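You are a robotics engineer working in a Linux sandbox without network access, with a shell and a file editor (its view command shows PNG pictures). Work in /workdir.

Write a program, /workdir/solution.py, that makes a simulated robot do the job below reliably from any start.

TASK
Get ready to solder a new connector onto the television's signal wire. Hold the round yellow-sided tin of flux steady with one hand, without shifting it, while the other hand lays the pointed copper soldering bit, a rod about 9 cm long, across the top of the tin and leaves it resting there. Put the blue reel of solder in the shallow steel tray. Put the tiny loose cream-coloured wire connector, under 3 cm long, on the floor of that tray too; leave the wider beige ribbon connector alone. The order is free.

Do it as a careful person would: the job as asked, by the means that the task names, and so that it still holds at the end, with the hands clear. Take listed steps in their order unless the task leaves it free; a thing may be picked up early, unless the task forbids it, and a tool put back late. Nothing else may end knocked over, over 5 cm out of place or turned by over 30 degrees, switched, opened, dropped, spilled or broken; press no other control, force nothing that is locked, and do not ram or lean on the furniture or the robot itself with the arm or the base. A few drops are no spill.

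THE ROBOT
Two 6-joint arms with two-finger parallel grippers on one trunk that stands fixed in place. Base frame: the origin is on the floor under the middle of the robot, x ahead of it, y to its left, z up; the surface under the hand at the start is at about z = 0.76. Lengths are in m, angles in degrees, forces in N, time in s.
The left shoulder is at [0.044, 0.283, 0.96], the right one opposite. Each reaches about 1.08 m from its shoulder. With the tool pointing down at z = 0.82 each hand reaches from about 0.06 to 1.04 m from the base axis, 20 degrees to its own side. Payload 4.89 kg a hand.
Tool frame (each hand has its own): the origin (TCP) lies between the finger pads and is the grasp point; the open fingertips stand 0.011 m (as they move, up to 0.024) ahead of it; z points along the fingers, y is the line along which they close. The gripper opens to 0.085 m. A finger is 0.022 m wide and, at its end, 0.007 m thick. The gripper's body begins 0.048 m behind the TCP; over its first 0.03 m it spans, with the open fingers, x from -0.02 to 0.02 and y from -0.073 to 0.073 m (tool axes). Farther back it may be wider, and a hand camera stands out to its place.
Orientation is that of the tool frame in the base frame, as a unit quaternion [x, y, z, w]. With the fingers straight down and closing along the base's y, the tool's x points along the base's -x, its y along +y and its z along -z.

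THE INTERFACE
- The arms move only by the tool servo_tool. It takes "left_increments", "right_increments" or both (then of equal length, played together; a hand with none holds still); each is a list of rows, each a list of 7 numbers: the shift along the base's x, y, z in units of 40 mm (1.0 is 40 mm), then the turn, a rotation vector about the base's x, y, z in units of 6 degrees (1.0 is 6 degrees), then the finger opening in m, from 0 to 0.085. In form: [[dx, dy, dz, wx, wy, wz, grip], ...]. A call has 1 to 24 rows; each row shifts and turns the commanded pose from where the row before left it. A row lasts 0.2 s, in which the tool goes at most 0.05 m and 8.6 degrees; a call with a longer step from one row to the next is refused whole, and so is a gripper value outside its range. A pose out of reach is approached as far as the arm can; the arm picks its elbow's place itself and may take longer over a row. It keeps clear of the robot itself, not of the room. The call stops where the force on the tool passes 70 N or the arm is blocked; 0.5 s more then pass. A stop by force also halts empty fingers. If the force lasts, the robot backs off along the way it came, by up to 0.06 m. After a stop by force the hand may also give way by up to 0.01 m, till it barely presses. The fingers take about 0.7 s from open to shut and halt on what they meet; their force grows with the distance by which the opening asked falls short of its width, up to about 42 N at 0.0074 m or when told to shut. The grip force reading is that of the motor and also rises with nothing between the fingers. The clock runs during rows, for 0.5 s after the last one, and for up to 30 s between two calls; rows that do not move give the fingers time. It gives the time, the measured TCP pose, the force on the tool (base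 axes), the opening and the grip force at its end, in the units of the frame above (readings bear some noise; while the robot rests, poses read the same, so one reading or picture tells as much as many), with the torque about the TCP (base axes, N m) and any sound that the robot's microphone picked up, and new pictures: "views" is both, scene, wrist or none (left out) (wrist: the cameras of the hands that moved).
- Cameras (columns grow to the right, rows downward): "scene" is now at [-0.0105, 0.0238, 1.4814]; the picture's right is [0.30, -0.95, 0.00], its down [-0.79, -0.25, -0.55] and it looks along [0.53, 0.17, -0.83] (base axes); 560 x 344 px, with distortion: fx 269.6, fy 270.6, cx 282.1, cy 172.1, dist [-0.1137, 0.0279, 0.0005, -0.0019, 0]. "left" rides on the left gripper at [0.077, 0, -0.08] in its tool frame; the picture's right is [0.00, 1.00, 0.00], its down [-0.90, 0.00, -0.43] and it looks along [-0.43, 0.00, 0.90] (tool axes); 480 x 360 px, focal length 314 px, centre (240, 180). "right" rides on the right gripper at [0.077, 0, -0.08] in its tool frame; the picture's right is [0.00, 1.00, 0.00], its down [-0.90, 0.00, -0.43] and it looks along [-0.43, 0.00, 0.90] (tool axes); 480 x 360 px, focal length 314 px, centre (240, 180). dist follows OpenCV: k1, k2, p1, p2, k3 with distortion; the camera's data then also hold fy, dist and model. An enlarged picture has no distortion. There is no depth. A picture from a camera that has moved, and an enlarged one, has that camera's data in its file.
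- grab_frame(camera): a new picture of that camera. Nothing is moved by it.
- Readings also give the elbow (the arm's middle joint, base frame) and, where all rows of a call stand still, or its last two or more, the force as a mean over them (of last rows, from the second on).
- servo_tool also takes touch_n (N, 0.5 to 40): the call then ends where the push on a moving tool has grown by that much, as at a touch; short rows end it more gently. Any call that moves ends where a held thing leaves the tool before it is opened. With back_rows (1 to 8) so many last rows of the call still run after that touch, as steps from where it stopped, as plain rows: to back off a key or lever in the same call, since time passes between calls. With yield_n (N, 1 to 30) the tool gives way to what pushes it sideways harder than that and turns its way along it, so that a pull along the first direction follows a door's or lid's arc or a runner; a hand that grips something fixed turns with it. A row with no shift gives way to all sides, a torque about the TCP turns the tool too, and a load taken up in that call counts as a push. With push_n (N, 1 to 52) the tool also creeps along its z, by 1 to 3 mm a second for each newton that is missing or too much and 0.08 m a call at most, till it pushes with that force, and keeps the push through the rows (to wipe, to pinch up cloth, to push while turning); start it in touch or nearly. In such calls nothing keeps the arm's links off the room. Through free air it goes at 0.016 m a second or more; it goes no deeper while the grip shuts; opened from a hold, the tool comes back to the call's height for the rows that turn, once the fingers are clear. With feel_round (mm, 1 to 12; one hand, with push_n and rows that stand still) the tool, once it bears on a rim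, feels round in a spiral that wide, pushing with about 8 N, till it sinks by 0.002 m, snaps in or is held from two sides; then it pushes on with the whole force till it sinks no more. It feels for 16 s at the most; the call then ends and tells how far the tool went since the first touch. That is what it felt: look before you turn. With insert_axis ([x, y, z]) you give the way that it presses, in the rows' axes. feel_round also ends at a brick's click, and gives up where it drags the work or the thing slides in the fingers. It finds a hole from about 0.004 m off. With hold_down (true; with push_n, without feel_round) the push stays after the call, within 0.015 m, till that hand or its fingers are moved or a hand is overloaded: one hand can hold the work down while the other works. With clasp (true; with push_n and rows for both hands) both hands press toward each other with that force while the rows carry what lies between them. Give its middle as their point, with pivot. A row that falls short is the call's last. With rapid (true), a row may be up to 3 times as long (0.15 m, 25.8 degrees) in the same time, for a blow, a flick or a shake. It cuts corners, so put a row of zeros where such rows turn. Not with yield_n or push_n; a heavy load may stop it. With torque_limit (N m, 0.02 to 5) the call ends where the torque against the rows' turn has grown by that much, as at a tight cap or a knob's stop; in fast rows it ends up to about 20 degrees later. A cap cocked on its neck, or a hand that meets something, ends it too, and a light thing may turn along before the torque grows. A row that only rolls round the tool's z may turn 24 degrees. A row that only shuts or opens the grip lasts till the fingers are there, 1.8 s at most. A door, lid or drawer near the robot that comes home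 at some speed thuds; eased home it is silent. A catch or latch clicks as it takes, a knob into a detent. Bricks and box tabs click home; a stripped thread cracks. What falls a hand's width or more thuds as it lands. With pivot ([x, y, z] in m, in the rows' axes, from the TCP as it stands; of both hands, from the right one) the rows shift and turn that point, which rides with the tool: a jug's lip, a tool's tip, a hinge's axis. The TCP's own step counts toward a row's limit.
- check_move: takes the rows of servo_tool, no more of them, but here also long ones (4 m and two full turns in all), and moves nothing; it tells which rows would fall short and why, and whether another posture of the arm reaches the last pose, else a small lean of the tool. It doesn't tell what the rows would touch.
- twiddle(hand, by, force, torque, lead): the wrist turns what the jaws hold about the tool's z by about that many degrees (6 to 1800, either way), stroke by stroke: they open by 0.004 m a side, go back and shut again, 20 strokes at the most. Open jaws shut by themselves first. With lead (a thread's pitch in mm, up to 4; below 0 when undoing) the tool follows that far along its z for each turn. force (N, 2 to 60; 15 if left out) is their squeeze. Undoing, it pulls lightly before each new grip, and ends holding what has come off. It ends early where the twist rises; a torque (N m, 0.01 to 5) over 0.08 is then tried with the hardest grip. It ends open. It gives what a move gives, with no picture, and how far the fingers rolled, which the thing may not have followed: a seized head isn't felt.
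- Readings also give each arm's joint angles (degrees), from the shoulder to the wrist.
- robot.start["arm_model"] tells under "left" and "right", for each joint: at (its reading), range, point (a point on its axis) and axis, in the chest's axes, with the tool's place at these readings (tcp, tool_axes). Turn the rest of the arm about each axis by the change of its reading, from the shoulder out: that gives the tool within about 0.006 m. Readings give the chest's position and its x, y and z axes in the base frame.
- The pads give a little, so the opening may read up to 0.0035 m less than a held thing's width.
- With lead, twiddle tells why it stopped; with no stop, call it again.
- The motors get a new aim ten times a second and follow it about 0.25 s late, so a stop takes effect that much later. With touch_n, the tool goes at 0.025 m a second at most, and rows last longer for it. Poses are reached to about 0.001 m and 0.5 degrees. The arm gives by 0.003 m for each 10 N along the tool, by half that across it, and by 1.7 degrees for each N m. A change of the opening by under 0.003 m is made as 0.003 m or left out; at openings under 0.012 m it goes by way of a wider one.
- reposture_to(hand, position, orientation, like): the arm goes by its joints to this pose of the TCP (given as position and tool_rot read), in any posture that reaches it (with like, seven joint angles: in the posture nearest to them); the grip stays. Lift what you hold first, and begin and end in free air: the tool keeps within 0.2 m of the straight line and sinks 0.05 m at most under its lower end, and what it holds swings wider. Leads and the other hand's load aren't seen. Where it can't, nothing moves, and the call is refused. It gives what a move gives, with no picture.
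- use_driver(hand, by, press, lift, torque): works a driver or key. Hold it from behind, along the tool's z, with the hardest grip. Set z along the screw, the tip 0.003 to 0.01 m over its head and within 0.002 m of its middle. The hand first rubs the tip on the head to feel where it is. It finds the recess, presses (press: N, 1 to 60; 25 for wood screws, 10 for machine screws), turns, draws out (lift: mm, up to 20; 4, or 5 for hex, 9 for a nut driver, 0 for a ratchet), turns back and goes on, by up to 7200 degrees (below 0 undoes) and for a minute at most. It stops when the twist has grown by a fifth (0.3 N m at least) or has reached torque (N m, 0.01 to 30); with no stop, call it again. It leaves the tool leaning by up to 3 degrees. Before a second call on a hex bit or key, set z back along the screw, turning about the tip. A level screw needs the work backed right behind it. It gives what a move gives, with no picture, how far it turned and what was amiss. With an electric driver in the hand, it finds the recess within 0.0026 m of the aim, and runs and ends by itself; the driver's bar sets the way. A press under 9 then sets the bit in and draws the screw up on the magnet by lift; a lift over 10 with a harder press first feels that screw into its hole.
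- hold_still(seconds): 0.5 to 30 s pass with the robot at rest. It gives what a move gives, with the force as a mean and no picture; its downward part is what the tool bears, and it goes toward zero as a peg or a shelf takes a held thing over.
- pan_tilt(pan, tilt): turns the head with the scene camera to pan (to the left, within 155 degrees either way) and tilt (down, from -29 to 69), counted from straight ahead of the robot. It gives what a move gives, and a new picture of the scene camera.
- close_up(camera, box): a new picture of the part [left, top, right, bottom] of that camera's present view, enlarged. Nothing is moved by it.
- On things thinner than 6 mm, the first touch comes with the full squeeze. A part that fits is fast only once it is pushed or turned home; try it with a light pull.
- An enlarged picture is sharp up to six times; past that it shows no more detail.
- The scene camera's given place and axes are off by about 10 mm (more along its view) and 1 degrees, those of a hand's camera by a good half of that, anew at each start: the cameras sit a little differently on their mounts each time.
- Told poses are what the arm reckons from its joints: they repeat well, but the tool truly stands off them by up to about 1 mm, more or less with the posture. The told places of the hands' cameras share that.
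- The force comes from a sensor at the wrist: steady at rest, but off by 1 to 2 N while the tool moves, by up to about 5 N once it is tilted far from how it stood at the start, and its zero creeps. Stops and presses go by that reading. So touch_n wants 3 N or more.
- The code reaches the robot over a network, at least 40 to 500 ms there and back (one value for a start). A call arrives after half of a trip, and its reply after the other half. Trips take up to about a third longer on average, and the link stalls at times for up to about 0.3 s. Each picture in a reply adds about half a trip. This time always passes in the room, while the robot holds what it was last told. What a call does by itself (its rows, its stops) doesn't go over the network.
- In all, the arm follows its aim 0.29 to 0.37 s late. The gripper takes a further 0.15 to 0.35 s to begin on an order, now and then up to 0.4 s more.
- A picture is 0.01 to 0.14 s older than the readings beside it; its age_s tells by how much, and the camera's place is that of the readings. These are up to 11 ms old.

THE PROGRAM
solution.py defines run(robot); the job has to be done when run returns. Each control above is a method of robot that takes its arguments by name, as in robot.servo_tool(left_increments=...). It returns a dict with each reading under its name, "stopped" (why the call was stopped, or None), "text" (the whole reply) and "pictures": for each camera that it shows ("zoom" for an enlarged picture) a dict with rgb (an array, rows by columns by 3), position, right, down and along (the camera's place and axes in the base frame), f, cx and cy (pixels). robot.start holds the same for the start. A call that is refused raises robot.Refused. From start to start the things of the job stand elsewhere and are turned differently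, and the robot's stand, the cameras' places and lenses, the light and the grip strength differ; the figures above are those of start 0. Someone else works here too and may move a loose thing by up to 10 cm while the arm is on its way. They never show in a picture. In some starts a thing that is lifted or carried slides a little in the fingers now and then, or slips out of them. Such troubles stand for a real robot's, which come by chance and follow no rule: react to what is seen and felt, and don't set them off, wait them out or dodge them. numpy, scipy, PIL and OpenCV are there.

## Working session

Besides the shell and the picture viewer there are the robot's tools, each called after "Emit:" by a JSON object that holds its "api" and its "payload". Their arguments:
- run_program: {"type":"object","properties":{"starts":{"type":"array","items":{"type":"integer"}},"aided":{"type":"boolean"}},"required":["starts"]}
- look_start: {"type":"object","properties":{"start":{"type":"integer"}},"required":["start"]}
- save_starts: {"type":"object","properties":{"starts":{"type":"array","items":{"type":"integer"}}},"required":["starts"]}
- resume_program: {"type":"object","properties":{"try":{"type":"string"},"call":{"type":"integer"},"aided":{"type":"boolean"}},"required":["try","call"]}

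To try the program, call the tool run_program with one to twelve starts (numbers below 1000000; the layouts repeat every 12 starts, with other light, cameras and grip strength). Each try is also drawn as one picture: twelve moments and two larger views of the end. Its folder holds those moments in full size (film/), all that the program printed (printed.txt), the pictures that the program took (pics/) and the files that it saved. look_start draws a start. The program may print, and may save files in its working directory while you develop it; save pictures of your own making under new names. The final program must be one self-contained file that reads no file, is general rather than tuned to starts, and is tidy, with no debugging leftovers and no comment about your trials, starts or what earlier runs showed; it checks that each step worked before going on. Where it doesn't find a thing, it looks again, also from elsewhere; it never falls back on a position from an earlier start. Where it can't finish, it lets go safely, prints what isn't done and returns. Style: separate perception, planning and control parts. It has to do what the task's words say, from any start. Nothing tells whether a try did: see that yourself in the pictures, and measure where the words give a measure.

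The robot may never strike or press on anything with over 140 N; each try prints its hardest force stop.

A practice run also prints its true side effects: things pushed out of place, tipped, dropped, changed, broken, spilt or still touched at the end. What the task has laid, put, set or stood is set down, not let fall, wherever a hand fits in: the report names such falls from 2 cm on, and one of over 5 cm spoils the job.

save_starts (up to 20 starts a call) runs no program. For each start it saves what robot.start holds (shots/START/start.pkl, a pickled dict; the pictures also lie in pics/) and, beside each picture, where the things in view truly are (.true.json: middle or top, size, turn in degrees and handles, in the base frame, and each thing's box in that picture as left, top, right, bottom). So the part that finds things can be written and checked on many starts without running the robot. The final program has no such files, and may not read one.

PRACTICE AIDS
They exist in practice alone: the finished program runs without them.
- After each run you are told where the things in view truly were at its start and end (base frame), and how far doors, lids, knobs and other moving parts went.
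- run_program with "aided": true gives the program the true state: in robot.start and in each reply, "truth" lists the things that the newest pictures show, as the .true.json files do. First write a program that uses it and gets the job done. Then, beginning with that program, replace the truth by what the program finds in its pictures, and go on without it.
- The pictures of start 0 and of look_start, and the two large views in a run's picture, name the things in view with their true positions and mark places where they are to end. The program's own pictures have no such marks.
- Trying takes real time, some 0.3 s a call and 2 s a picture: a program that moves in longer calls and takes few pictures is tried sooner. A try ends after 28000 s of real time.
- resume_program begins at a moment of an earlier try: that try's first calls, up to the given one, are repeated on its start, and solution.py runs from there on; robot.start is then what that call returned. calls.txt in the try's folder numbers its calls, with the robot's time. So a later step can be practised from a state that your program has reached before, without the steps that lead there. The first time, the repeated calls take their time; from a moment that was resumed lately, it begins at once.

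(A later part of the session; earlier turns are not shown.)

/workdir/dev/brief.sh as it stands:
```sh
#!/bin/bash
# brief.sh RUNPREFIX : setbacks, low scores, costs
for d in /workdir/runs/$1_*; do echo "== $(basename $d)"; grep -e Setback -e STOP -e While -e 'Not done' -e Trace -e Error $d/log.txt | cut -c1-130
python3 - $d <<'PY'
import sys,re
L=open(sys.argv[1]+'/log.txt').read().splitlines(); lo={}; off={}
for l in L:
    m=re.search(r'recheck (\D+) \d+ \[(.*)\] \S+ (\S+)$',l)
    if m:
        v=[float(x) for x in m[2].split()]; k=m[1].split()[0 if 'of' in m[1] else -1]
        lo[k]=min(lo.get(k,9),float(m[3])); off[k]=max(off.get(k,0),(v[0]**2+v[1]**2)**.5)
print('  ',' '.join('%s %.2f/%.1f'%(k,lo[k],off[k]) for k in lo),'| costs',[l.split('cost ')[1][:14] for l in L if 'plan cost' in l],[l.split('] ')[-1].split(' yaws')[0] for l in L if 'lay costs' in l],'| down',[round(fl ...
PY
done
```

Emit:
{"api": "run_program", "payload": {"starts": [42,43,44,45,46,47,48,49,50,51,52,53]}}

```text
start 42: the program ran to its end; ended at 186 s after 98 calls; force stops 0; side effects: none; picture: runs/025_start42/film.png
truly, at the start (base frame, m): flux tin middle [0.559, 0.038, 0.77], turned 67.0 degrees; copper soldering bit middle [0.46, 0.118, 0.765], turned -90.0 degrees; solder reel middle [0.72, -0.012, 0.773], turned -96.0 degrees; parts tray top [0.86, -0.22, 0.763], turned -95.0 degrees; cream wire connector middle [0.571, -0.041, 0.763], turned 150.0 degrees; anode lead middle [0.683, 0.27, 0.897]; yoke harness middle [0.652, 0.317, 0.867]; neck board harness middle [0.566, 0.292, 0.874]; opened television middle [0.644, 0.358, 0.926], turned -57.0 degrees; TV main board middle [0.647, 0.244, 0.807], turned -57.0 degrees; tester switch middle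 [0.687, -0.185, 0.795], turned to -10.0 degrees (shut -10.0, open 10.0); AV line tester middle [0.7, -0.22, 0.777], turned -86.0 degrees; heat sink middle [0.566, -0.326, 0.775], turned -40.0 degrees; disc capacitor middle [0.562, -0.234, 0.762], turned -70.0 degrees; screw middle [0.589, -0.176, 0.762], turned 130.0 degrees; screw middle [0.556, -0.195, 0.762], turned 100.0 degrees
truly, at the end (base frame, m): flux tin middle [0.559, 0.038, 0.77], turned 67.0 degrees; copper soldering bit middle [0.559, 0.039, 0.782], turned -91.0 degrees; solder reel middle [0.86, -0.223, 0.777], turned -94.0 degrees; parts tray top [0.86, -0.22, 0.763], turned -95.0 degrees; cream wire connector middle [0.845, -0.249, 0.767], turned -95.0 degrees; neck board harness middle [0.568, 0.293, 0.874]; red slider middle [0.496, -0.245, 0.774], slid to -0.0 (shut 0.0, open 0.012); disc capacitor middle [0.562, -0.234, 0.762], turned -70.0 degrees; disc capacitor middle [0.545, -0.223, 0.762], turned -150.0 degrees; screw middle [0.556, -0.195, 0.762], turned 100.0 degrees; black jumper wire middle [0.542, -0.228, 0.761]; disc capacitor middle [0.529, -0.229, 0.762], turned 157.0 degrees; disc capacitor middle [0.528, -0.215, 0.762], turned 180.0 degrees; tester switch middle [0.687, -0.185, 0.795], turned to -10.0 degrees (shut -10.0, open 10.0); screw middle [0.52, -0.203, 0.762], turned 131.0 degrees; screw middle [0.589, -0.176, 0.762], turned 130.0 degrees
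truly, parts that move: tester switch turns from -10 (shut) to 10 (open) degrees: -10 at the start, -10 to -10 on the way, -10 at the end; red slider slides from 0 (shut) to 12 (open) mm: -0 at the start, -0 to -0 on the way, -0 at the end; remote battery spring slides from 0 (shut) to 4 (open) mm: 1.3 at the start, 1.3 to 1.3 on the way, 1.3 at the end; black test button slides from 0 (shut) to 1 (open) mm: -0 at the start, -0 to -0 on the way, -0 at the end; sprung battery contact slides from 0 (shut) to 4 (open) mm: -0 at the start, -0 to -0 on the way, -0 at the end

start 43: the program ran to its end; ended at 186 s after 98 calls; force stops 0; side effects: none; picture: runs/025_start43/film.png
truly, at the start (base frame, m): flux tin middle [0.53, 0.11, 0.77], turned 53.0 degrees; copper soldering bit middle [0.51, 0.218, 0.765], turned -90.0 degrees; solder reel middle [0.757, 0.076, 0.773], turned 2.0 degrees; parts tray top [0.91, -0.12, 0.763], turned -95.0 degrees; neck board harness middle [0.616, 0.392, 0.874]; yoke harness middle [0.702, 0.417, 0.867]; anode lead middle [0.733, 0.37, 0.897]; opened television middle [0.694, 0.458, 0.926], turned -57.0 degrees; TV main board middle [0.697, 0.344, 0.807], turned -57.0 degrees; black plug adapter middle [0.499, -0.286, 0.812], turned -30.0 degrees; far socket switch middle [0.555, -0.277, 0.798], turned to -10.0 degrees (shut -10.0, open 10.0); middle socket switch middle [0.517, -0.255, 0.798], turned to -10.0 degrees (shut -10.0, open 10.0); orange iron plug middle [0.466, -0.26, 0.808], turned -30.0 degrees; near socket switch middle [0.481, -0.234, 0.798], turned to -10.0 degrees (shut -10.0, open 10.0); red speaker wire middle [0.594, 0.537, 0.781]; soldering iron middle [0.55, -0.229, 0.773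], turned -33.0 degrees
truly, at the end (base frame, m): flux tin middle [0.53, 0.11, 0.769], turned 53.0 degrees; copper soldering bit middle [0.531, 0.11, 0.782], turned -89.0 degrees; solder reel middle [0.901, -0.118, 0.777], turned 85.0 degrees; parts tray top [0.91, -0.12, 0.763], turned -95.0 degrees; cream wire connector middle [0.916, -0.093, 0.767], turned -125.0 degrees; black plug adapter middle [0.499, -0.286, 0.812], turned -30.0 degrees; orange iron plug middle [0.466, -0.26, 0.808], turned -30.0 degrees; middle socket switch middle [0.517, -0.255, 0.798], turned to -10.0 degrees (shut -10.0, open 10.0); far socket switch middle [0.555, -0.277, 0.798], turned to -10.0 degrees (shut -10.0, open 10.0); near socket switch middle [0.481, -0.234, 0.798], turned to -10.0 degrees (shut -10.0, open 10.0); soldering iron middle [0.55, -0.229, 0.773], turned -33.0 degrees; extension board middle [0.507, -0.272, 0.778], turned -30.0 degrees; heat sink middle [0.616, -0.226, 0.775], turned -40.0 degrees; red slider middle [0.546, -0.145, 0.774], slid to -0.0 (shut 0.0, open 0.012); screw middle [0.554, -0.177, 0.762], turned 150.0 degrees; silver capacitor middle [0.511, -0.171, 0.767], turned -60.0 degrees
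truly, parts that move: far socket switch turns from -10 (shut) to 10 (open) degrees: -10 at the start, -10 to -10 on the way, -10 at the end; middle socket switch turns from -10 (shut) to 10 (open) degrees: -10 at the start, -10 to -10 on the way, -10 at the end; near socket switch turns from -10 (shut) to 10 (open) degrees: -10 at the start, -10 to -10 on the way, -10 at the end; red slider slides from 0 (shut) to 12 (open) mm: -0 at the start, -0 to -0 on the way, -0 at the end; tester switch turns from -10 (shut) to 10 (open) degrees: -10 at the start, -10 to -10 on the way, -10 at the end; black test button slides from 0 (shut) to 1 (open) mm: -0 at the start, -0 to -0 on the way, -0 at the end; sprung battery contact slides from 0 (shut) to 4 (open) mm: -0 at the start, -0 to -0 on the way, -0 at the end; bench drawer slides from 0 (shut) to 330 (open) mm: 216 at the start, 216 to 216 on the way, 216 at the end

start 44: the program ran to its end; ended at 446 s after 205 calls; force stops 0; side effects: none; picture: runs/025_start44/film.png
truly, at the start (base frame, m): flux tin middle [0.529, 0.061, 0.77], turned -86.0 degrees; copper soldering bit middle [0.51, 0.168, 0.765], turned -90.0 degrees; solder reel middle [0.711, 0.029, 0.773], turned -130.0 degrees; parts tray top [0.91, -0.17, 0.763], turned -95.0 degrees; cream wire connector middle [0.607, 0.111, 0.763], turned -106.0 degrees; neck board harness middle [0.616, 0.342, 0.874]; anode lead middle [0.733, 0.32, 0.897]; yoke harness middle [0.702, 0.367, 0.867]; TV main board middle [0.697, 0.294, 0.807], turned -57.0 degrees; ribbon connector middle [0.641, 0.179, 0.769], turned -13.0 degrees; pink high-voltage wire middle [0.647, 0.16, 0.766]; tester switch middle [0.737, -0.135, 0.795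], turned to -10.0 degrees (shut -10.0, open 10.0); AV line tester middle [0.75, -0.17, 0.777], turned -86.0 degrees; heat sink middle [0.616, -0.276, 0.775], turned -40.0 degrees; disc capacitor middle [0.612, -0.184, 0.762], turned -70.0 degrees; opened television middle [0.694, 0.408, 0.926], turned -57.0 degrees
truly, at the end (base frame, m): flux tin middle [0.529, 0.059, 0.77], turned -86.0 degrees; copper soldering bit middle [0.53, 0.059, 0.782], turned -88.0 degrees; solder reel middle [0.908, -0.174, 0.777], turned -94.0 degrees; parts tray top [0.91, -0.17, 0.763], turned -95.0 degrees; cream wire connector middle [0.885, -0.19, 0.767], turned -97.0 degrees; black plug adapter middle [0.499, -0.336, 0.812], turned -30.0 degrees; middle socket switch middle [0.517, -0.305, 0.798], turned to -10.0 degrees (shut -10.0, open 10.0); orange iron plug middle [0.466, -0.31, 0.808], turned -30.0 degrees; near socket switch middle [0.481, -0.284, 0.798], turned to -10.0 degrees (shut -10.0, open 10.0); far socket switch middle [0.555, -0.327, 0.798], turned to -10.0 degrees (shut -10.0, open 10.0); red slider middle [0.546, -0.195, 0.774], slid to -0.0 (shut 0.0, open 0.012); soldering iron middle [0.55, -0.279, 0.773], turned -33.0 degrees; slide switch middle [0.548, -0.196, 0.765], turned -4.0 degrees; silver capacitor middle [0.511, -0.221, 0.767], turned -60.0 degrees; screw middle [0.554, -0.227, 0.762], turned 150.0 degrees; heat sink middle [0.616, -0.276, 0.775], turned -40.0 degrees
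truly, parts that move: tester switch turns from -10 (shut) to 10 (open) degrees: -10 at the start, -10 to -10 on the way, -10 at the end; red slider slides from 0 (shut) to 12 (open) mm: -0 at the start, -0 to -0 on the way, -0 at the end; number 3 key slides from 0 (shut) to 1 (open) mm: -0 at the start, -0 to -0 on the way, -0 at the end; black test button slides from 0 (shut) to 1 (open) mm: -0 at the start, -0 to -0 on the way, -0 at the end; sprung battery contact slides from 0 (shut) to 4 (open) mm: -0 at the start, -0 to -0 on the way, -0 at the end; far socket switch turns from -10 (shut) to 10 (open) degrees: -10 at the start, -10 to -10 on the way, -10 at the end; bench drawer slides from 0 (shut) to 330 (open) mm: 216 at the start, 216 to 216 on the way, 216 at the end; middle socket switch turns from -10 (shut) to 10 (open) degrees: -10 at the start, -10 to -10 on the way, -10 at the end

start 45: the program ran to its end; ended at 304 s after 145 calls; force stops 0; side effects: none; picture: runs/025_start45/film.png
truly, at the start (base frame, m): flux tin middle [0.49, 0.062, 0.769], turned 160.0 degrees; copper soldering bit middle [0.46, 0.168, 0.765], turned -90.0 degrees; solder reel middle [0.671, 0.032, 0.773], turned -138.0 degrees; parts tray top [0.86, -0.17, 0.763], turned -95.0 degrees; cream wire connector middle [0.582, -0.016, 0.763], turned -97.0 degrees; anode lead middle [0.683, 0.32, 0.897]; yoke harness middle [0.652, 0.367, 0.867]; neck board harness middle [0.566, 0.342, 0.874]; opened television middle [0.644, 0.408, 0.926], turned -57.0 degrees; TV main board middle [0.647, 0.294, 0.807], turned -57.0 degrees; ribbon connector middle [0.591, 0.179, 0.769], turned -13.0 degrees; pink high-voltage wire middle [0.597, 0.16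, 0.766]; far socket switch middle [0.505, -0.327, 0.798], turned to -10.0 degrees (shut -10.0, open 10.0); black plug adapter middle [0.449, -0.336, 0.812], turned -30.0 degrees; middle socket switch middle [0.467, -0.305, 0.798], turned to -10.0 degrees (shut -10.0, open 10.0); heat sink middle [0.566, -0.276, 0.775], turned -40.0 degrees
truly, at the end (base frame, m): flux tin middle [0.489, 0.062, 0.769], turned 159.0 degrees; copper soldering bit middle [0.489, 0.063, 0.782], turned -92.0 degrees; solder reel middle [0.861, -0.174, 0.777], turned -91.0 degrees; parts tray top [0.86, -0.17, 0.763], turned -95.0 degrees; cream wire connector middle [0.844, -0.2, 0.767], turned -125.0 degrees; far socket switch middle [0.505, -0.327, 0.798], turned to -10.0 degrees (shut -10.0, open 10.0); heat sink middle [0.566, -0.276, 0.775], turned -40.0 degrees; middle socket switch middle [0.467, -0.305, 0.798], turned to -10.0 degrees (shut -10.0, open 10.0); red slider middle [0.496, -0.195, 0.774], slid to -0.0 (shut 0.0, open 0.012); black plug adapter middle [0.449, -0.336, 0.812], turned -30.0 degrees; disc capacitor middle [0.562, -0.184, 0.762], turned -70.0 degrees; disc capacitor middle [0.545, -0.173, 0.762], turned -150.0 degrees; black jumper wire middle [0.542, -0.178, 0.761]; slide switch middle [0.498, -0.196, 0.765], turned -4.0 degrees; disc capacitor middle [0.529, -0.179, 0.762], turned 157.0 degrees; screw middle [0.504, -0.227, 0.762], turned 150.0 degrees
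truly, parts that move: far socket switch turns from -10 (shut) to 10 (open) degrees: -10 at the start, -10 to -10 on the way, -10 at the end; middle socket switch turns from -10 (shut) to 10 (open) degrees: -10 at the start, -10 to -10 on the way, -10 at the end; red slider slides from 0 (shut) to 12 (open) mm: -0 at the start, -0 to -0 on the way, -0 at the end; tester switch turns from -10 (shut) to 10 (open) degrees: -10 at the start, -10 to -10 on the way, -10 at the end; black test button slides from 0 (shut) to 1 (open) mm: -0 at the start, -0 to -0 on the way, -0 at the end; sprung battery contact slides from 0 (shut) to 4 (open) mm: -0 at the start, -0 to -0 on the way, -0 at the end; bench drawer slides from 0 (shut) to 330 (open) mm: 216 at the start, 216 to 216 on the way, 216 at the end

start 46: the program ran to its end; ended at 198 s after 98 calls; force stops 0; side effects: none; picture: runs/025_start46/film.png
truly, at the start (base frame, m): flux tin middle [0.522, 0.129, 0.769], turned -22.0 degrees; copper soldering bit middle [0.46, 0.218, 0.765], turned -90.0 degrees; solder reel middle [0.664, 0.062, 0.773], turned -166.0 degrees; parts tray top [0.86, -0.12, 0.763], turned -95.0 degrees; cream wire connector middle [0.595, 0.089, 0.763], turned -6.0 degrees; anode lead middle [0.683, 0.37, 0.897]; neck board harness middle [0.566, 0.392, 0.874]; yoke harness middle [0.652, 0.417, 0.867]; opened television middle [0.644, 0.458, 0.926], turned -57.0 degrees; TV main board middle [0.647, 0.344, 0.807], turned -57.0 degrees; heat sink middle [0.566, -0.226, 0.775], turned -40.0 degrees; far socket switch middle [0.505, -0.277, 0.798], turned to -10.0 degrees (shut -10.0, open 10.0); red speaker wire middle [0.544, 0.537, 0.781]; tester switch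 middle [0.687, -0.085, 0.795], turned to -10.0 degrees (shut -10.0, open 10.0); ribbon connector middle [0.591, 0.229, 0.769], turned -13.0 degrees; disc capacitor middle [0.562, -0.134, 0.762], turned -70.0 degrees
truly, at the end (base frame, m): flux tin middle [0.522, 0.128, 0.77], turned -23.0 degrees; copper soldering bit middle [0.522, 0.128, 0.782], turned -90.0 degrees; solder reel middle [0.861, -0.12, 0.777], turned 78.0 degrees; parts tray top [0.86, -0.12, 0.763], turned -95.0 degrees; cream wire connector middle [0.873, -0.092, 0.767], turned 40.0 degrees; far socket switch middle [0.505, -0.277, 0.798], turned to -10.0 degrees (shut -10.0, open 10.0); black plug adapter middle [0.449, -0.286, 0.812], turned -30.0 degrees; middle socket switch middle [0.467, -0.255, 0.798], turned to -10.0 degrees (shut -10.0, open 10.0); heat sink middle [0.566, -0.226, 0.775], turned -40.0 degrees; orange iron plug middle [0.416, -0.26, 0.808], turned -30.0 degrees; near socket switch middle [0.431, -0.234, 0.798], turned to -10.0 degrees (shut -10.0, open 10.0); screw middle [0.535, -0.177, 0.762], turned -140.0 degrees; soldering iron middle [0.5, -0.229, 0.773], turned -33.0 degrees; red slider middle [0.496, -0.145, 0.774], slid to -0.0 (shut 0.0, open 0.012); screw middle [0.504, -0.177, 0.762], turned 150.0 degrees; extension board middle [0.457, -0.272, 0.778], turned -30.0 degrees
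truly, parts that move: far socket switch turns from -10 (shut) to 10 (open) degrees: -10 at the start, -10 to -10 on the way, -10 at the end; tester switch turns from -10 (shut) to 10 (open) degrees: -10 at the start, -10 to -10 on the way, -10 at the end; red slider slides from 0 (shut) to 12 (open) mm: -0 at the start, -0 to -0 on the way, -0 at the end; near socket switch turns from -10 (shut) to 10 (open) degrees: -10 at the start, -10 to -10 on the way, -10 at the end; black test button slides from 0 (shut) to 1 (open) mm: -0 at the start, -0 to -0 on the way, -0 at the end; sprung battery contact slides from 0 (shut) to 4 (open) mm: -0 at the start, -0 to -0 on the way, -0 at the end; bench drawer slides from 0 (shut) to 330 (open) mm: 216 at the start, 216 to 216 on the way, 216 at the end; middle socket switch turns from -10 (shut) to 10 (open) degrees: -10 at the start, -10 to -10 on the way, -10 at the end

start 47: the program ran to its end; ended at 200 s after 98 calls; force stops 0; side effects: none; picture: runs/025_start47/film.png
truly, at the start (base frame, m): flux tin middle [0.504, 0.058, 0.768], turned -90.0 degrees; copper soldering bit middle [0.46, 0.168, 0.765], turned -90.0 degrees; solder reel middle [0.691, 0.008, 0.773], turned 160.0 degrees; parts tray top [0.86, -0.17, 0.763], turned -95.0 degrees; cream wire connector middle [0.441, 0.061, 0.763], turned -100.0 degrees; anode lead middle [0.683, 0.32, 0.897]; neck board harness middle [0.566, 0.342, 0.874]; yoke harness middle [0.652, 0.367, 0.867]; black plug adapter middle [0.449, -0.336, 0.812], turned -30.0 degrees; middle socket switch middle [0.467, -0.305, 0.798], turned to -10.0 degrees (shut -10.0, open 10.0); orange iron plug middle [0.416, -0.31, 0.808], turned -30.0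 degrees; near socket switch middle [0.431, -0.284, 0.798], turned to -10.0 degrees (shut -10.0, open 10.0); far socket switch middle [0.505, -0.327, 0.798], turned to -10.0 degrees (shut -10.0, open 10.0); red slider middle [0.496, -0.195, 0.774], slid to -0.0 (shut 0.0, open 0.012); TV main board middle [0.647, 0.294, 0.807], turned -57.0 degrees; soldering iron middle [0.5, -0.279, 0.773], turned -33.0 degrees
truly, at the end (base frame, m): flux tin middle [0.505, 0.059, 0.768], turned -90.0 degrees; copper soldering bit middle [0.502, 0.059, 0.781], turned -91.0 degrees; solder reel middle [0.86, -0.169, 0.777], turned 99.0 degrees; parts tray top [0.86, -0.17, 0.763], turned -95.0 degrees; cream wire connector middle [0.872, -0.142, 0.767], turned -110.0 degrees; far socket switch middle [0.505, -0.327, 0.798], turned to -10.0 degrees (shut -10.0, open 10.0); heat sink middle [0.566, -0.276, 0.775], turned -40.0 degrees; middle socket switch middle [0.467, -0.305, 0.798], turned to -10.0 degrees (shut -10.0, open 10.0); red slider middle [0.496, -0.195, 0.774], slid to -0.0 (shut 0.0, open 0.012); black plug adapter middle [0.449, -0.336, 0.812], turned -30.0 degrees; screw middle [0.535, -0.227, 0.762], turned -140.0 degrees; disc capacitor middle [0.562, -0.184, 0.762], turned -70.0 degrees; disc capacitor middle [0.545, -0.173, 0.762], turned -150.0 degrees; black jumper wire middle [0.542, -0.178, 0.761]; slide switch middle [0.498, -0.196, 0.765], turned -4.0 degrees; disc capacitor middle [0.529, -0.179, 0.762], turned 157.0 degrees
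truly, parts that move: middle socket switch turns from -10 (shut) to 10 (open) degrees: -10 at the start, -10 to -10 on the way, -10 at the end; near socket switch turns from -10 (shut) to 10 (open) degrees: -10 at the start, -10 to -10 on the way, -10 at the end; far socket switch turns from -10 (shut) to 10 (open) degrees: -10 at the start, -10 to -10 on the way, -10 at the end; red slider slides from 0 (shut) to 12 (open) mm: -0 at the start, -0 to -0 on the way, -0 at the end; tester switch turns from -10 (shut) to 10 (open) degrees: -10 at the start, -10 to -10 on the way, -10 at the end; black test button slides from 0 (shut) to 1 (open) mm: -0 at the start, -0 to -0 on the way, -0 at the end; sprung battery contact slides from 0 (shut) to 4 (open) mm: -0 at the start, -0 to -0 on the way, -0 at the end; bench drawer slides from 0 (shut) to 330 (open) mm: 216 at the start, 216 to 216 on the way, 216 at the end

start 48: the program ran to its end; ended at 195 s after 98 calls; force stops 0; side effects: none; picture: runs/025_start48/film.png
truly, at the start (base frame, m): flux tin middle [0.483, 0.061, 0.769], turned -108.0 degrees; copper soldering bit middle [0.46, 0.168, 0.765], turned -90.0 degrees; solder reel middle [0.69, 0.036, 0.773], turned 171.0 degrees; parts tray top [0.86, -0.17, 0.763], turned -95.0 degrees; cream wire connector middle [0.502, 0.12, 0.763], turned -180.0 degrees; neck board harness middle [0.566, 0.342, 0.874]; yoke harness middle [0.652, 0.367, 0.867]; anode lead middle [0.683, 0.32, 0.897]; TV main board middle [0.647, 0.294, 0.807], turned -57.0 degrees; ribbon connector middle [0.591, 0.179, 0.769], turned -13.0 degrees; iron rest middle [0.73, -0.285, 0.782], turned -2.0 degrees; pink high-voltage wire middle [0.597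, 0.16, 0.766]; heat sink middle [0.566, -0.276, 0.775], turned -40.0 degrees; red speaker wire middle [0.544, 0.487, 0.781]; AV line tester middle [0.7, -0.17, 0.777], turned -86.0 degrees; tester switch middle [0.687, -0.135, 0.795], turned to -10.0 degrees (shut -10.0, open 10.0)
truly, at the end (base frame, m): flux tin middle [0.483, 0.061, 0.769], turned -108.0 degrees; copper soldering bit middle [0.484, 0.06, 0.782], turned -88.0 degrees; solder reel middle [0.858, -0.17, 0.777], turned 85.0 degrees; parts tray top [0.86, -0.17, 0.763], turned -95.0 degrees; cream wire connector middle [0.873, -0.142, 0.767], turned -124.0 degrees; far socket switch middle [0.505, -0.327, 0.798], turned to -10.0 degrees (shut -10.0, open 10.0); heat sink middle [0.566, -0.276, 0.775], turned -40.0 degrees; middle socket switch middle [0.467, -0.305, 0.798], turned to -10.0 degrees (shut -10.0, open 10.0); red slider middle [0.496, -0.195, 0.774], slid to -0.0 (shut 0.0, open 0.012); black plug adapter middle [0.449, -0.336, 0.812], turned -30.0 degrees; disc capacitor middle [0.562, -0.184, 0.762], turned -70.0 degrees; disc capacitor middle [0.545, -0.173, 0.762], turned -150.0 degrees; black jumper wire middle [0.542, -0.178, 0.761]; slide switch middle [0.498, -0.196, 0.765], turned -4.0 degrees; disc capacitor middle [0.529, -0.179, 0.762], turned 157.0 degrees; screw middle [0.504, -0.227, 0.762], turned 150.0 degrees
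truly, parts that move: tester switch turns from -10 (shut) to 10 (open) degrees: -10 at the start, -10 to -10 on the way, -10 at the end; red slider slides from 0 (shut) to 12 (open) mm: -0 at the start, -0 to -0 on the way, -0 at the end; near socket switch turns from -10 (shut) to 10 (open) degrees: -10 at the start, -10 to -10 on the way, -10 at the end; black test button slides from 0 (shut) to 1 (open) mm: -0 at the start, -0 to -0 on the way, -0 at the end; sprung battery contact slides from 0 (shut) to 4 (open) mm: -0 at the start, -0 to -0 on the way, -0 at the end; bench drawer slides from 0 (shut) to 330 (open) mm: 216 at the start, 216 to 216 on the way, 216 at the end; far socket switch turns from -10 (shut) to 10 (open) degrees: -10 at the start, -10 to -10 on the way, -10 at the end; middle socket switch turns from -10 (shut) to 10 (open) degrees: -10 at the start, -10 to -10 on the way, -10 at the end

start 49: the program ran to its end; ended at 287 s after 140 calls; force stops 0; side effects: none; picture: runs/025_start49/film.png
truly, at the start (base frame, m): flux tin middle [0.487, 0.11, 0.769], turned -144.0 degrees; copper soldering bit middle [0.46, 0.218, 0.765], turned -90.0 degrees; solder reel middle [0.704, 0.063, 0.773], turned -100.0 degrees; parts tray top [0.86, -0.12, 0.763], turned -95.0 degrees; anode lead middle [0.683, 0.37, 0.897]; neck board harness middle [0.566, 0.392, 0.874]; yoke harness middle [0.652, 0.417, 0.867]; opened television middle [0.644, 0.458, 0.926], turned -57.0 degrees; TV main board middle [0.647, 0.344, 0.807], turned -57.0 degrees; tester switch middle [0.687, -0.085, 0.795], turned to -10.0 degrees (shut -10.0, open 10.0); AV line tester middle [0.7, -0.12, 0.777], turned -86.0 degrees; heat sink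 middle [0.566, -0.226, 0.775], turned -40.0 degrees; iron rest middle [0.73, -0.235, 0.782], turned -2.0 degrees; disc capacitor middle [0.562, -0.134, 0.762], turned -70.0 degrees; screw middle [0.589, -0.076, 0.762], turned 130.0 degrees; disc capacitor middle [0.545, -0.123, 0.762], turned -150.0 degrees
truly, at the end (base frame, m): flux tin middle [0.49, 0.11, 0.769], turned -144.0 degrees; copper soldering bit middle [0.494, 0.109, 0.781], turned -90.0 degrees; solder reel middle [0.858, -0.124, 0.777], turned -93.0 degrees; parts tray top [0.86, -0.12, 0.763], turned -95.0 degrees; cream wire connector middle [0.846, -0.15, 0.767], turned 70.0 degrees; far socket switch middle [0.505, -0.277, 0.798], turned to -10.0 degrees (shut -10.0, open 10.0); black plug adapter middle [0.449, -0.286, 0.812], turned -30.0 degrees; middle socket switch middle [0.467, -0.255, 0.798], turned to -10.0 degrees (shut -10.0, open 10.0); heat sink middle [0.566, -0.226, 0.775], turned -40.0 degrees; orange iron plug middle [0.416, -0.26, 0.808], turned -30.0 degrees; near socket switch middle [0.431, -0.234, 0.798], turned to -10.0 degrees (shut -10.0, open 10.0); soldering iron middle [0.5, -0.229, 0.773], turned -33.0 degrees; red slider middle [0.496, -0.145, 0.774], slid to -0.0 (shut 0.0, open 0.012); screw middle [0.504, -0.177, 0.762], turned 150.0 degrees; extension board middle [0.457, -0.272, 0.778], turned -30.0 degrees; disc capacitor middle [0.562, -0.134, 0.762], turned -70.0 degrees
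truly, parts that move: tester switch turns from -10 (shut) to 10 (open) degrees: -10 at the start, -10 to -10 on the way, -10 at the end; red slider slides from 0 (shut) to 12 (open) mm: -0 at the start, -0 to -0 on the way, -0 at the end; bench drawer slides from 0 (shut) to 330 (open) mm: 216 at the start, 216 to 216 on the way, 216 at the end; far socket switch turns from -10 (shut) to 10 (open) degrees: -10 at the start, -10 to -10 on the way, -10 at the end; middle socket switch turns from -10 (shut) to 10 (open) degrees: -10 at the start, -10 to -10 on the way, -10 at the end; near socket switch turns from -10 (shut) to 10 (open) degrees: -10 at the start, -10 to -10 on the way, -10 at the end; black test button slides from 0 (shut) to 1 (open) mm: -0 at the start, -0 to -0 on the way, -0 at the end; sprung battery contact slides from 0 (shut) to 4 (open) mm: -0 at the start, -0 to -0 on the way, -0 at the end

start 50: the program ran to its end; ended at 210 s after 97 calls; force stops 0; side effects: none; picture: runs/025_start50/film.png
truly, at the start (base frame, m): flux tin middle [0.481, 0.026, 0.77], turned -14.0 degrees; copper soldering bit middle [0.46, 0.118, 0.765], turned -90.0 degrees; solder reel middle [0.673, -0.029, 0.773], turned 104.0 degrees; parts tray top [0.86, -0.22, 0.763], turned -95.0 degrees; cream wire connector middle [0.596, -0.006, 0.763], turned 90.0 degrees; anode lead middle [0.683, 0.27, 0.897]; yoke harness middle [0.652, 0.317, 0.867]; neck board harness middle [0.566, 0.292, 0.874]; opened television middle [0.644, 0.358, 0.926], turned -57.0 degrees; TV main board middle [0.647, 0.244, 0.807], turned -57.0 degrees; heat sink middle [0.566, -0.326, 0.775], turned -40.0 degrees; ribbon connector middle [0.591, 0.129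, 0.769], turned -13.0 degrees; black plug adapter middle [0.449, -0.386, 0.812], turned -30.0 degrees; pink high-voltage wire middle [0.597, 0.11, 0.766]; tester switch middle [0.687, -0.185, 0.795], turned to -10.0 degrees (shut -10.0, open 10.0); red speaker wire middle [0.544, 0.437, 0.781]
truly, at the end (base frame, m): flux tin middle [0.481, 0.026, 0.77], turned -14.0 degrees; copper soldering bit middle [0.481, 0.024, 0.783], turned -87.0 degrees; solder reel middle [0.868, -0.229, 0.777], turned 37.0 degrees; parts tray top [0.86, -0.22, 0.763], turned -95.0 degrees; cream wire connector middle [0.85, -0.189, 0.767], turned 129.0 degrees; neck board harness middle [0.566, 0.292, 0.874]; red slider middle [0.496, -0.245, 0.774], slid to -0.0 (shut 0.0, open 0.012); disc capacitor middle [0.562, -0.234, 0.762], turned -70.0 degrees; disc capacitor middle [0.545, -0.223, 0.762], turned -150.0 degrees; screw middle [0.556, -0.195, 0.762], turned 100.0 degrees; black jumper wire middle [0.542, -0.228, 0.761]; disc capacitor middle [0.529, -0.229, 0.762], turned 157.0 degrees; disc capacitor middle [0.528, -0.215, 0.762], turned 180.0 degrees; tester switch middle [0.687, -0.185, 0.795], turned to -10.0 degrees (shut -10.0, open 10.0); screw middle [0.52, -0.203, 0.762], turned 131.0 degrees; screw middle [0.589, -0.176, 0.762], turned 130.0 degrees
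truly, parts that move: tester switch turns from -10 (shut) to 10 (open) degrees: -10 at the start, -10 to -10 on the way, -10 at the end; red slider slides from 0 (shut) to 12 (open) mm: -0 at the start, -0 to -0 on the way, -0 at the end; remote battery spring slides from 0 (shut) to 4 (open) mm: 1.3 at the start, 1.3 to 1.3 on the way, 1.3 at the end; black test button slides from 0 (shut) to 1 (open) mm: -0 at the start, -0 to -0 on the way, -0 at the end; sprung battery contact slides from 0 (shut) to 4 (open) mm: -0 at the start, -0 to -0 on the way, -0 at the end; bench drawer slides from 0 (shut) to 330 (open) mm: 216 at the start, 216 to 216 on the way, 216 at the end

start 51: the program ran to its end; ended at 252 s after 140 calls; force stops 0; side effects: none; picture: runs/025_start51/film.png
truly, at the start (base frame, m): flux tin middle [0.483, 0.061, 0.769], turned 31.0 degrees; copper soldering bit middle [0.46, 0.168, 0.765], turned -90.0 degrees; solder reel middle [0.703, 0.029, 0.773], turned 90.0 degrees; parts tray top [0.86, -0.17, 0.763], turned -95.0 degrees; cream wire connector middle [0.413, 0.094, 0.763], turned -117.0 degrees; neck board harness middle [0.566, 0.342, 0.874]; anode lead middle [0.683, 0.32, 0.897]; yoke harness middle [0.652, 0.367, 0.867]; TV main board middle [0.647, 0.294, 0.807], turned -57.0 degrees; ribbon connector middle [0.591, 0.179, 0.769], turned -13.0 degrees; pink high-voltage wire middle [0.597, 0.16, 0.766]; white signal wire middle [0.562, 0.089, 0.765]; red slider middle [0.496, -0.195, 0.774], slid to -0.0 (shut 0.0, open 0.012); screw middle [0.52, -0.153, 0.762], turned 131.0 degrees; screw middle [0.521, -0.115, 0.762], turned -170.0 degrees; disc capacitor middle [0.528, -0.165, 0.762],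 turned 180.0 degrees
truly, at the end (base frame, m): flux tin middle [0.482, 0.061, 0.769], turned 31.0 degrees; copper soldering bit middle [0.483, 0.059, 0.782], turned -90.0 degrees; solder reel middle [0.862, -0.167, 0.777], turned 83.0 degrees; parts tray top [0.86, -0.17, 0.763], turned -95.0 degrees; cream wire connector middle [0.875, -0.143, 0.767], turned -110.0 degrees; far socket switch middle [0.505, -0.327, 0.798], turned to -10.0 degrees (shut -10.0, open 10.0); heat sink middle [0.566, -0.276, 0.775], turned -40.0 degrees; middle socket switch middle [0.467, -0.305, 0.798], turned to -10.0 degrees (shut -10.0, open 10.0); red slider middle [0.496, -0.195, 0.774], slid to -0.0 (shut 0.0, open 0.012); black plug adapter middle [0.449, -0.336, 0.812], turned -30.0 degrees; screw middle [0.535, -0.227, 0.762], turned -140.0 degrees; disc capacitor middle [0.562, -0.184, 0.762], turned -70.0 degrees; disc capacitor middle [0.545, -0.173, 0.762], turned -150.0 degrees; black jumper wire middle [0.542, -0.178, 0.761]; slide switch middle [0.498, -0.196, 0.765], turned -4.0 degrees; disc capacitor middle [0.529, -0.179, 0.762], turned 157.0 degrees
truly, parts that move: red slider slides from 0 (shut) to 12 (open) mm: -0 at the start, -0 to -0 on the way, -0 at the end; far socket switch turns from -10 (shut) to 10 (open) degrees: -10 at the start, -10 to -10 on the way, -10 at the end; middle socket switch turns from -10 (shut) to 10 (open) degrees: -10 at the start, -10 to -10 on the way, -10 at the end; tester switch turns from -10 (shut) to 10 (open) degrees: -10 at the start, -10 to -10 on the way, -10 at the end; black test button slides from 0 (shut) to 1 (open) mm: -0 at the start, -0 to -0 on the way, -0 at the end; sprung battery contact slides from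 0 (shut) to 4 (open) mm: -0 at the start, -0 to -0 on the way, -0 at the end; bench drawer slides from 0 (shut) to 330 (open) mm: 216 at the start, 216 to 216 on the way, 216 at the end; red power key slides from 0 (shut) to 1 (open) mm: -0 at the start, -0 to -0 on the way, -0 at the end

start 52: the program ran to its end; ended at 183 s after 98 calls; force stops 0; side effects: none; picture: runs/025_start52/film.png
truly, at the start (base frame, m): flux tin middle [0.504, 0.084, 0.769], turned 97.0 degrees; copper soldering bit middle [0.51, 0.168, 0.765], turned -90.0 degrees; solder reel middle [0.729, 0.024, 0.773], turned -154.0 degrees; parts tray top [0.91, -0.17, 0.763], turned -95.0 degrees; cream wire connector middle [0.579, 0.011, 0.763], turned -110.0 degrees; neck board harness middle [0.616, 0.342, 0.874]; anode lead middle [0.733, 0.32, 0.897]; yoke harness middle [0.702, 0.367, 0.867]; opened television middle [0.694, 0.408, 0.926], turned -57.0 degrees; tester switch middle [0.737, -0.135, 0.795], turned to -10.0 degrees (shut -10.0, open 10.0); disc capacitor middle [0.612, -0.184, 0.762], turned -70.0 degrees; TV main board middle [0.697, 0.294, 0.807], turned -57.0 degrees; disc capacitor middle [0.595, -0.173, 0.762], turned -150.0 degrees; red slider middle [0.546, -0.195, 0.774], slid to -0.0 (shut 0.0, open 0.012); screw middle [0.606, -0.145, 0.762], turned 100.0 degrees; black jumper wire middle [0.592, -0.178, 0.761]
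truly, at the end (base frame, m): flux tin middle [0.506, 0.084, 0.769], turned 96.0 degrees; copper soldering bit middle [0.502, 0.085, 0.781], turned -91.0 degrees; solder reel middle [0.909, -0.17, 0.777], turned 85.0 degrees; parts tray top [0.91, -0.17, 0.763], turned -95.0 degrees; cream wire connector middle [0.924, -0.142, 0.767], turned -140.0 degrees; black plug adapter middle [0.499, -0.336, 0.812], turned -30.0 degrees; middle socket switch middle [0.517, -0.305, 0.798], turned to -10.0 degrees (shut -10.0, open 10.0); orange iron plug middle [0.466, -0.31, 0.808], turned -30.0 degrees; near socket switch middle [0.481, -0.284, 0.798], turned to -10.0 degrees (shut -10.0, open 10.0); far socket switch middle [0.555, -0.327, 0.798], turned to -10.0 degrees (shut -10.0, open 10.0); red slider middle [0.546, -0.195, 0.774], slid to -0.0 (shut 0.0, open 0.012); soldering iron middle [0.55, -0.279, 0.773], turned -33.0 degrees; slide switch middle [0.548, -0.196, 0.765], turned -4.0 degrees; silver capacitor middle [0.511, -0.221, 0.767], turned -60.0 degrees; screw middle [0.554, -0.227, 0.762], turned 150.0 degrees; heat sink middle [0.616, -0.276, 0.775], turned -40.0 degrees
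truly, parts that move: tester switch turns from -10 (shut) to 10 (open) degrees: -10 at the start, -10 to -10 on the way, -10 at the end; red slider slides from 0 (shut) to 12 (open) mm: -0 at the start, -0 to -0 on the way, -0 at the end; far socket switch turns from -10 (shut) to 10 (open) degrees: -10 at the start, -10 to -10 on the way, -10 at the end; number 3 key slides from 0 (shut) to 1 (open) mm: -0 at the start, -0 to -0 on the way, -0 at the end; black test button slides from 0 (shut) to 1 (open) mm: -0 at the start, -0 to -0 on the way, -0 at the end; sprung battery contact slides from 0 (shut) to 4 (open) mm: -0 at the start, -0 to -0 on the way, -0 at the end; bench drawer slides from 0 (shut) to 330 (open) mm: 216 at the start, 216 to 216 on the way, 216 at the end; middle socket switch turns from -10 (shut) to 10 (open) degrees: -10 at the start, -10 to -10 on the way, -10 at the end

start 53: the program ran to its end; ended at 180 s after 97 calls; force stops 0; side effects: none; picture: runs/025_start53/film.png
truly, at the start (base frame, m): flux tin middle [0.534, 0.058, 0.769], turned -128.0 degrees; copper soldering bit middle [0.51, 0.169, 0.765], turned -90.0 degrees; solder reel middle [0.74, 0.034, 0.773], turned 176.0 degrees; parts tray top [0.91, -0.17, 0.763], turned -95.0 degrees; cream wire connector middle [0.649, 0.018, 0.763], turned -37.0 degrees; neck board harness middle [0.616, 0.343, 0.874]; anode lead middle [0.733, 0.32, 0.897]; yoke harness middle [0.702, 0.367, 0.867]; opened television middle [0.694, 0.408, 0.926], turned -57.0 degrees; TV main board middle [0.697, 0.294, 0.807], turned -57.0 degrees; orange iron plug middle [0.466, -0.31, 0.808], turned -30.0 degrees; red speaker wire middle [0.594, 0.487, 0.781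]; black plug adapter middle [0.499, -0.336, 0.812], turned -30.0 degrees; near socket switch middle [0.481, -0.284, 0.798], turned to -10.0 degrees (shut -10.0, open 10.0); ribbon connector middle [0.641, 0.179, 0.769], turned -13.0 degrees; middle socket switch middle [0.517, -0.305, 0.798], turned to -10.0 degrees (shut -10.0, open 10.0)
truly, at the end (base frame, m): flux tin middle [0.533, 0.058, 0.769], turned -128.0 degrees; copper soldering bit middle [0.533, 0.057, 0.782], turned -91.0 degrees; solder reel middle [0.908, -0.168, 0.777], turned 84.0 degrees; parts tray top [0.91, -0.17, 0.763], turned -95.0 degrees; cream wire connector middle [0.923, -0.14, 0.767], turned 39.0 degrees; black plug adapter middle [0.499, -0.336, 0.812], turned -30.0 degrees; middle socket switch middle [0.517, -0.305, 0.798], turned to -10.0 degrees (shut -10.0, open 10.0); orange iron plug middle [0.466, -0.31, 0.808], turned -30.0 degrees; near socket switch middle [0.481, -0.284, 0.798], turned to -10.0 degrees (shut -10.0, open 10.0); far socket switch middle [0.555, -0.327, 0.798], turned to -10.0 degrees (shut -10.0, open 10.0); red slider middle [0.546, -0.195, 0.774], slid to -0.0 (shut 0.0, open 0.012); soldering iron middle [0.55, -0.279, 0.773], turned -33.0 degrees; slide switch middle [0.548, -0.196, 0.765], turned -4.0 degrees; silver capacitor middle [0.511, -0.221, 0.767], turned -60.0 degrees; screw middle [0.554, -0.227, 0.762], turned 150.0 degrees; heat sink middle [0.616, -0.276, 0.775], turned -40.0 degrees
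truly, parts that move: near socket switch turns from -10 (shut) to 10 (open) degrees: -10 at the start, -10 to -10 on the way, -10 at the end; middle socket switch turns from -10 (shut) to 10 (open) degrees: -10 at the start, -10 to -10 on the way, -10 at the end; far socket switch turns from -10 (shut) to 10 (open) degrees: -10 at the start, -10 to -10 on the way, -10 at the end; red slider slides from 0 (shut) to 12 (open) mm: -0 at the start, -0 to -0 on the way, -0 at the end; number 3 key slides from 0 (shut) to 1 (open) mm: -0 at the start, -0 to -0 on the way, -0 at the end; black test button slides from 0 (shut) to 1 (open) mm: -0 at the start, -0 to -0 on the way, -0 at the end; sprung battery contact slides from 0 (shut) to 4 (open) mm: -0 at the start, -0 to -0 on the way, -0 at the end; tester switch turns from -10 (shut) to 10 (open) degrees: -10 at the start, -10 to -10 on the way, -10 at the end
```

```bash
cd /workdir && cp solution.py dev/solution_025.py && cp -r src dev/src_025; dev/brief.sh 025 | sed 's/| costs.*| down/| down/' | cut -c1-170; grep -v -e 'suspect t' -e 'carry rise' runs/025_start44/log.txt | sed -n '18,70p' | cut -c1-130 | uniq; grep 'tin of' runs/025_start49/log.txt runs/025_start52/log.txt | cut -c1-130
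```

```text
== 025_start42
   reel 0.70/2.4 tray 0.56/2.5 connector 0.55/2.0 bit 0.38/2.1 tin 0.45/2.4 | down [0.5, 1.7, -0.6]  real 545 s, calls 98, pictures 32
== 025_start43
   reel 0.73/1.1 tray 0.60/2.5 connector 0.51/0.7 bit 0.59/2.6 tin 0.45/1.5 | down [1.1, 0.6, -0.1]  real 550 s, calls 98, pictures 32
== 025_start44
[  90.9] STOP call 43 stopped in row 6 (right hand): the held thing left the tool; the commanded pose is now the measured one
[  90.9] Setback: the held thing slipped out of the fingers.
[ 231.6] STOP call 109 stopped in row 8 (right hand): the held thing left the tool; the commanded pose is now the measured one
[ 231.6] Setback: the held thing slipped out of the fingers.
   reel 0.68/1.1 tray 0.51/3.4 connector 0.60/0.6 bit 0.59/1.2 tin 0.47/3.1 | down [1.3, 0.7]  real 866 s, calls 205, pictures 78
== 025_start45
[ 127.8] STOP call 60 stopped in row 13 (right hand): the held thing left the tool; the commanded pose is now the measured one
[ 127.8] Setback: the held thing slipped out of the fingers.
   reel 0.69/0.4 tray 0.57/5.9 connector 0.59/1.8 bit 0.59/3.3 tin 0.46/3.6 | down [5.4, 1.0, -0.6]  real 739 s, calls 145, pictures 50
== 025_start46
   reel 0.72/1.5 tray 0.50/2.7 connector 0.51/1.5 bit 0.59/5.3 tin 0.44/3.6 | down [3.4, 4.2, 1.7]  real 538 s, calls 98, pictures 32
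== 025_start47
   reel 0.73/0.2 tray 0.58/2.7 connector 0.53/0.6 bit 0.60/2.1 tin 0.45/4.3 | down [2.8, 1.8, -0.0]  real 555 s, calls 98, pictures 32
== 025_start48
   reel 0.72/1.2 tray 0.53/2.8 connector 0.50/1.0 bit 0.61/2.2 tin 0.47/2.5 | down [0.9, 0.1, 0.7]  real 545 s, calls 98, pictures 32
== 025_start49
[  80.2] Setback: the reel of solder is not where it should be.
   reel 0.00/5.7 tray 0.59/2.7 connector 0.58/0.8 bit 0.60/7.1 tin 0.47/3.3 | down [1.1, 0.7, 0.2]  real 741 s, calls 140, pictures 50
== 025_start50
   reel 0.73/1.4 tray 0.51/1.9 connector 0.56/0.9 bit 0.60/2.2 tin 0.47/1.2 | down [1.5, 0.6, 1.1]  real 552 s, calls 97, pictures 32
== 025_start51
[  70.6] Setback: the reel of solder is not where it should be.
   reel 0.02/20.5 tray 0.54/1.5 connector 0.49/1.1 bit 0.50/1.8 tin 0.49/1.6 | down [1.3, 0.8, 0.5]  real 695 s, calls 140, pictures 50
== 025_start52
   reel 0.72/2.9 tray 0.53/1.1 connector 0.54/1.3 bit 0.59/2.6 tin 0.49/2.8 | down [1.0, 0.9, -0.4]  real 552 s, calls 98, pictures 32
== 025_start53
   reel 0.73/0.6 tray 0.56/1.9 connector 0.54/1.7 bit 0.61/2.7 tin 0.48/1.2 | down [1.1, 0.3, 0.3]  real 531 s, calls 97, pictures 32
[ 192.5]   recheck tray 36 [-1.8  0.9  0. ] -0.7 0.51
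[ 198.2]   grip right 0.047 -> 0.0468 0.1
[ 198.2]   set down, above plan 0.0013
[ 202.9]   recheck reel of solder 37 [ 0.9 -0.7  0. ] 0.0 0.73
[ 202.9]   recheck tray 38 [1.3 0.9 0. ] 0.0 0.62
[ 202.9]   plan cost 0.03 put 1.31  yaw 75 -> 70 lean 0 opening 0.022 at [ 0.894 -0.199  0.763] 430
[ 212.4]   recheck cream connector 39 [-0.2 -0.6  0. ] 0.0 0.6
[ 214.3]   recheck cream connector 40 [ 0.  -0.6  0. ] 0.0 0.61
[ 221.0]   grip right 0.004 -> 0.0092 16.0
[ 228.9]   recheck tray 41 [ 2.  -2.7  0. ] 0.0 0.71
[ 231.6] STOP call 109 stopped in row 8 (right hand): the held thing left the tool; the commanded pose is now the measured one
[ 231.6] Setback: the held thing slipped out of the fingers.
[ 234.9]   grip right 0.016 -> 0.016 0.0
[ 286.4]   suspect reel of solder [ 0.909  -0.1593  0.763 ] -97 0.68 16 ok
[ 286.4]   suspect cream connector [ 0.8842 -0.189   0.763 ] 84 0.24 16 -
[ 286.4]   suspect cream connector [ 0.4696 -0.1135  0.76  ] 11 0.17 16 -
[ 286.4]   suspect cream connector [ 0.4846 -0.218   0.76  ] 159 0.15 16 -
[ 286.4]   suspect cream connector [ 8.303e-01 -5.000e-04  7.600e-01] 82 0.14 16 -
[ 286.4]   suspect cream connector [ 0.9017 -0.1486  0.76  ] 36 0.11 16 -
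[ 286.4]   suspect cream connector [ 0.8953 -0.1585  0.763 ] 92 0.1 16 -
[ 286.4]   suspect cream connector [ 0.9335 -0.1189  0.76  ] -4 0.09 16 -
[ 286.4]   suspect cream connector [ 0.9158 -0.1361  0.784 ] 159 0.11 16 -
[ 286.4]   suspect cream connector [ 0.8979 -0.1808  0.78  ] 153 0.09 16 -
[ 286.4]   suspect cream connector [ 0.8707 -0.1947  0.784 ] 80 0.08 16 -
[ 286.4]   suspect cream connector [ 0.9116 -0.1841  0.78  ] 180 0.07 16 -
[ 286.4]   suspect cream connector [ 0.8742 -0.1369  0.796 ] 174 0.05 16 -
[ 286.4]   suspect cream connector [ 0.8819 -0.1707  0.796 ] 148 0.05 16 -
[ 286.4]   suspect cream connector [ 0.8871 -0.1376  0.796 ] 180 0.04 16 -
[ 286.4]   suspect cream connector [ 0.859  -0.1905  0.788 ] 75 0.04 16 -
[ 286.4]   suspect cream connector [ 0.8684 -0.1621  0.792 ] 148 0.04 16 -
[ 324.4]   suspect cream connector [ 0.8842 -0.1891  0.763 ] 84 0.31 3 -
[ 334.4]   suspect cream connector [ 0.4699 -0.1139  0.76  ] 15 0.16 3 -
[ 344.0]   suspect cream connector [ 0.4841 -0.2184  0.76  ] 159 0.21 3 -
[ 353.4]   suspect cream connector [ 0.8294 -0.      0.76  ] 84 0.16 3 -
[ 353.4]   suspect cream connector [ 0.8843 -0.189   0.764 ] 82 0.52 16 ok
[ 353.4]   suspect copper bit [0.5094 0.1683 0.76  ] -90 0.66 16 ok
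[ 383.9]   recheck cream connector 70 [-0.2  0.   0. ] 1.9 0.68
[ 383.9]   recheck tray 71 [-1.  -0.1  0. ] 0.0 0.66
[ 387.8]   laying grasp cost 0.05 copper bit
[ 387.8]   lay costs 0.05 0.05 0.05 wait 0.05 yaws [-90, -90, 90]
[ 391.5]   recheck copper bit 72 [-0.3  0.7  0. ] 0.0 0.73
[ 393.6]   recheck copper bit 73 [0.2 1.2 0. ] 0.0 0.71
[ 400.1]   grip left 0.0 -> 0.0101 21.9
[ 405.4]   recheck tin of flux 74 [ 0.3 -1.4  0. ] 0.0 0.62
[ 407.2]   recheck tin of flux 75 [ 0.3 -1.7  0. ] 0.0 0.64
[ 414.2]   grip right 0.05 -> 0.0553 11.0
[ 423.2]   grip left 0.0174 -> 0.018 0.1
[ 423.2]   set down, above plan 0.0007
[ 428.1]   grip right 0.07 -> 0.0704 0.0
[ 437.6]   recheck copper bit 76 [1.1 0.2 0. ] 1.8 0.59
[ 437.6]   recheck tin of flux 77 [ 0.6 -3.   0. ] 0.0 0.47
[ 445.8] Done.
runs/025_start49/log.txt:[  46.0]   suspect tin of flux [0.4873 0.1106 0.76  ] 0 0.55 16 ok
runs/025_start49/log.txt:[ 132.8]   suspect tin of flux [0.4872 0.1104 0.76  ] 0 0.55 16 ok
runs/025_start49/log.txt:[ 249.1]   recheck tin of flux 46 [-0.1 -1.4  0. ] 0.0 0.65
runs/025_start49/log.txt:[ 250.9]   recheck tin of flux 47 [-0.1 -1.5  0. ] 0.0 0.65
runs/025_start49/log.txt:[ 280.3]   recheck tin of flux 49 [ 2.5 -2.1  0. ] 0.0 0.47
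runs/025_start52/log.txt:[  40.4]   suspect tin of flux [0.5035 0.0843 0.76  ] 0 0.57 16 ok
runs/025_start52/log.txt:[ 147.8]   recheck tin of flux 28 [ 0.6 -1.5  0. ] 0.0 0.67
runs/025_start52/log.txt:[ 149.2]   recheck tin of flux 29 [ 1.2 -1.7  0. ] 0.0 0.67
runs/025_start52/log.txt:[ 176.5]   recheck tin of flux 31 [ 2.5 -1.3  0. ] 0.0 0.49
```

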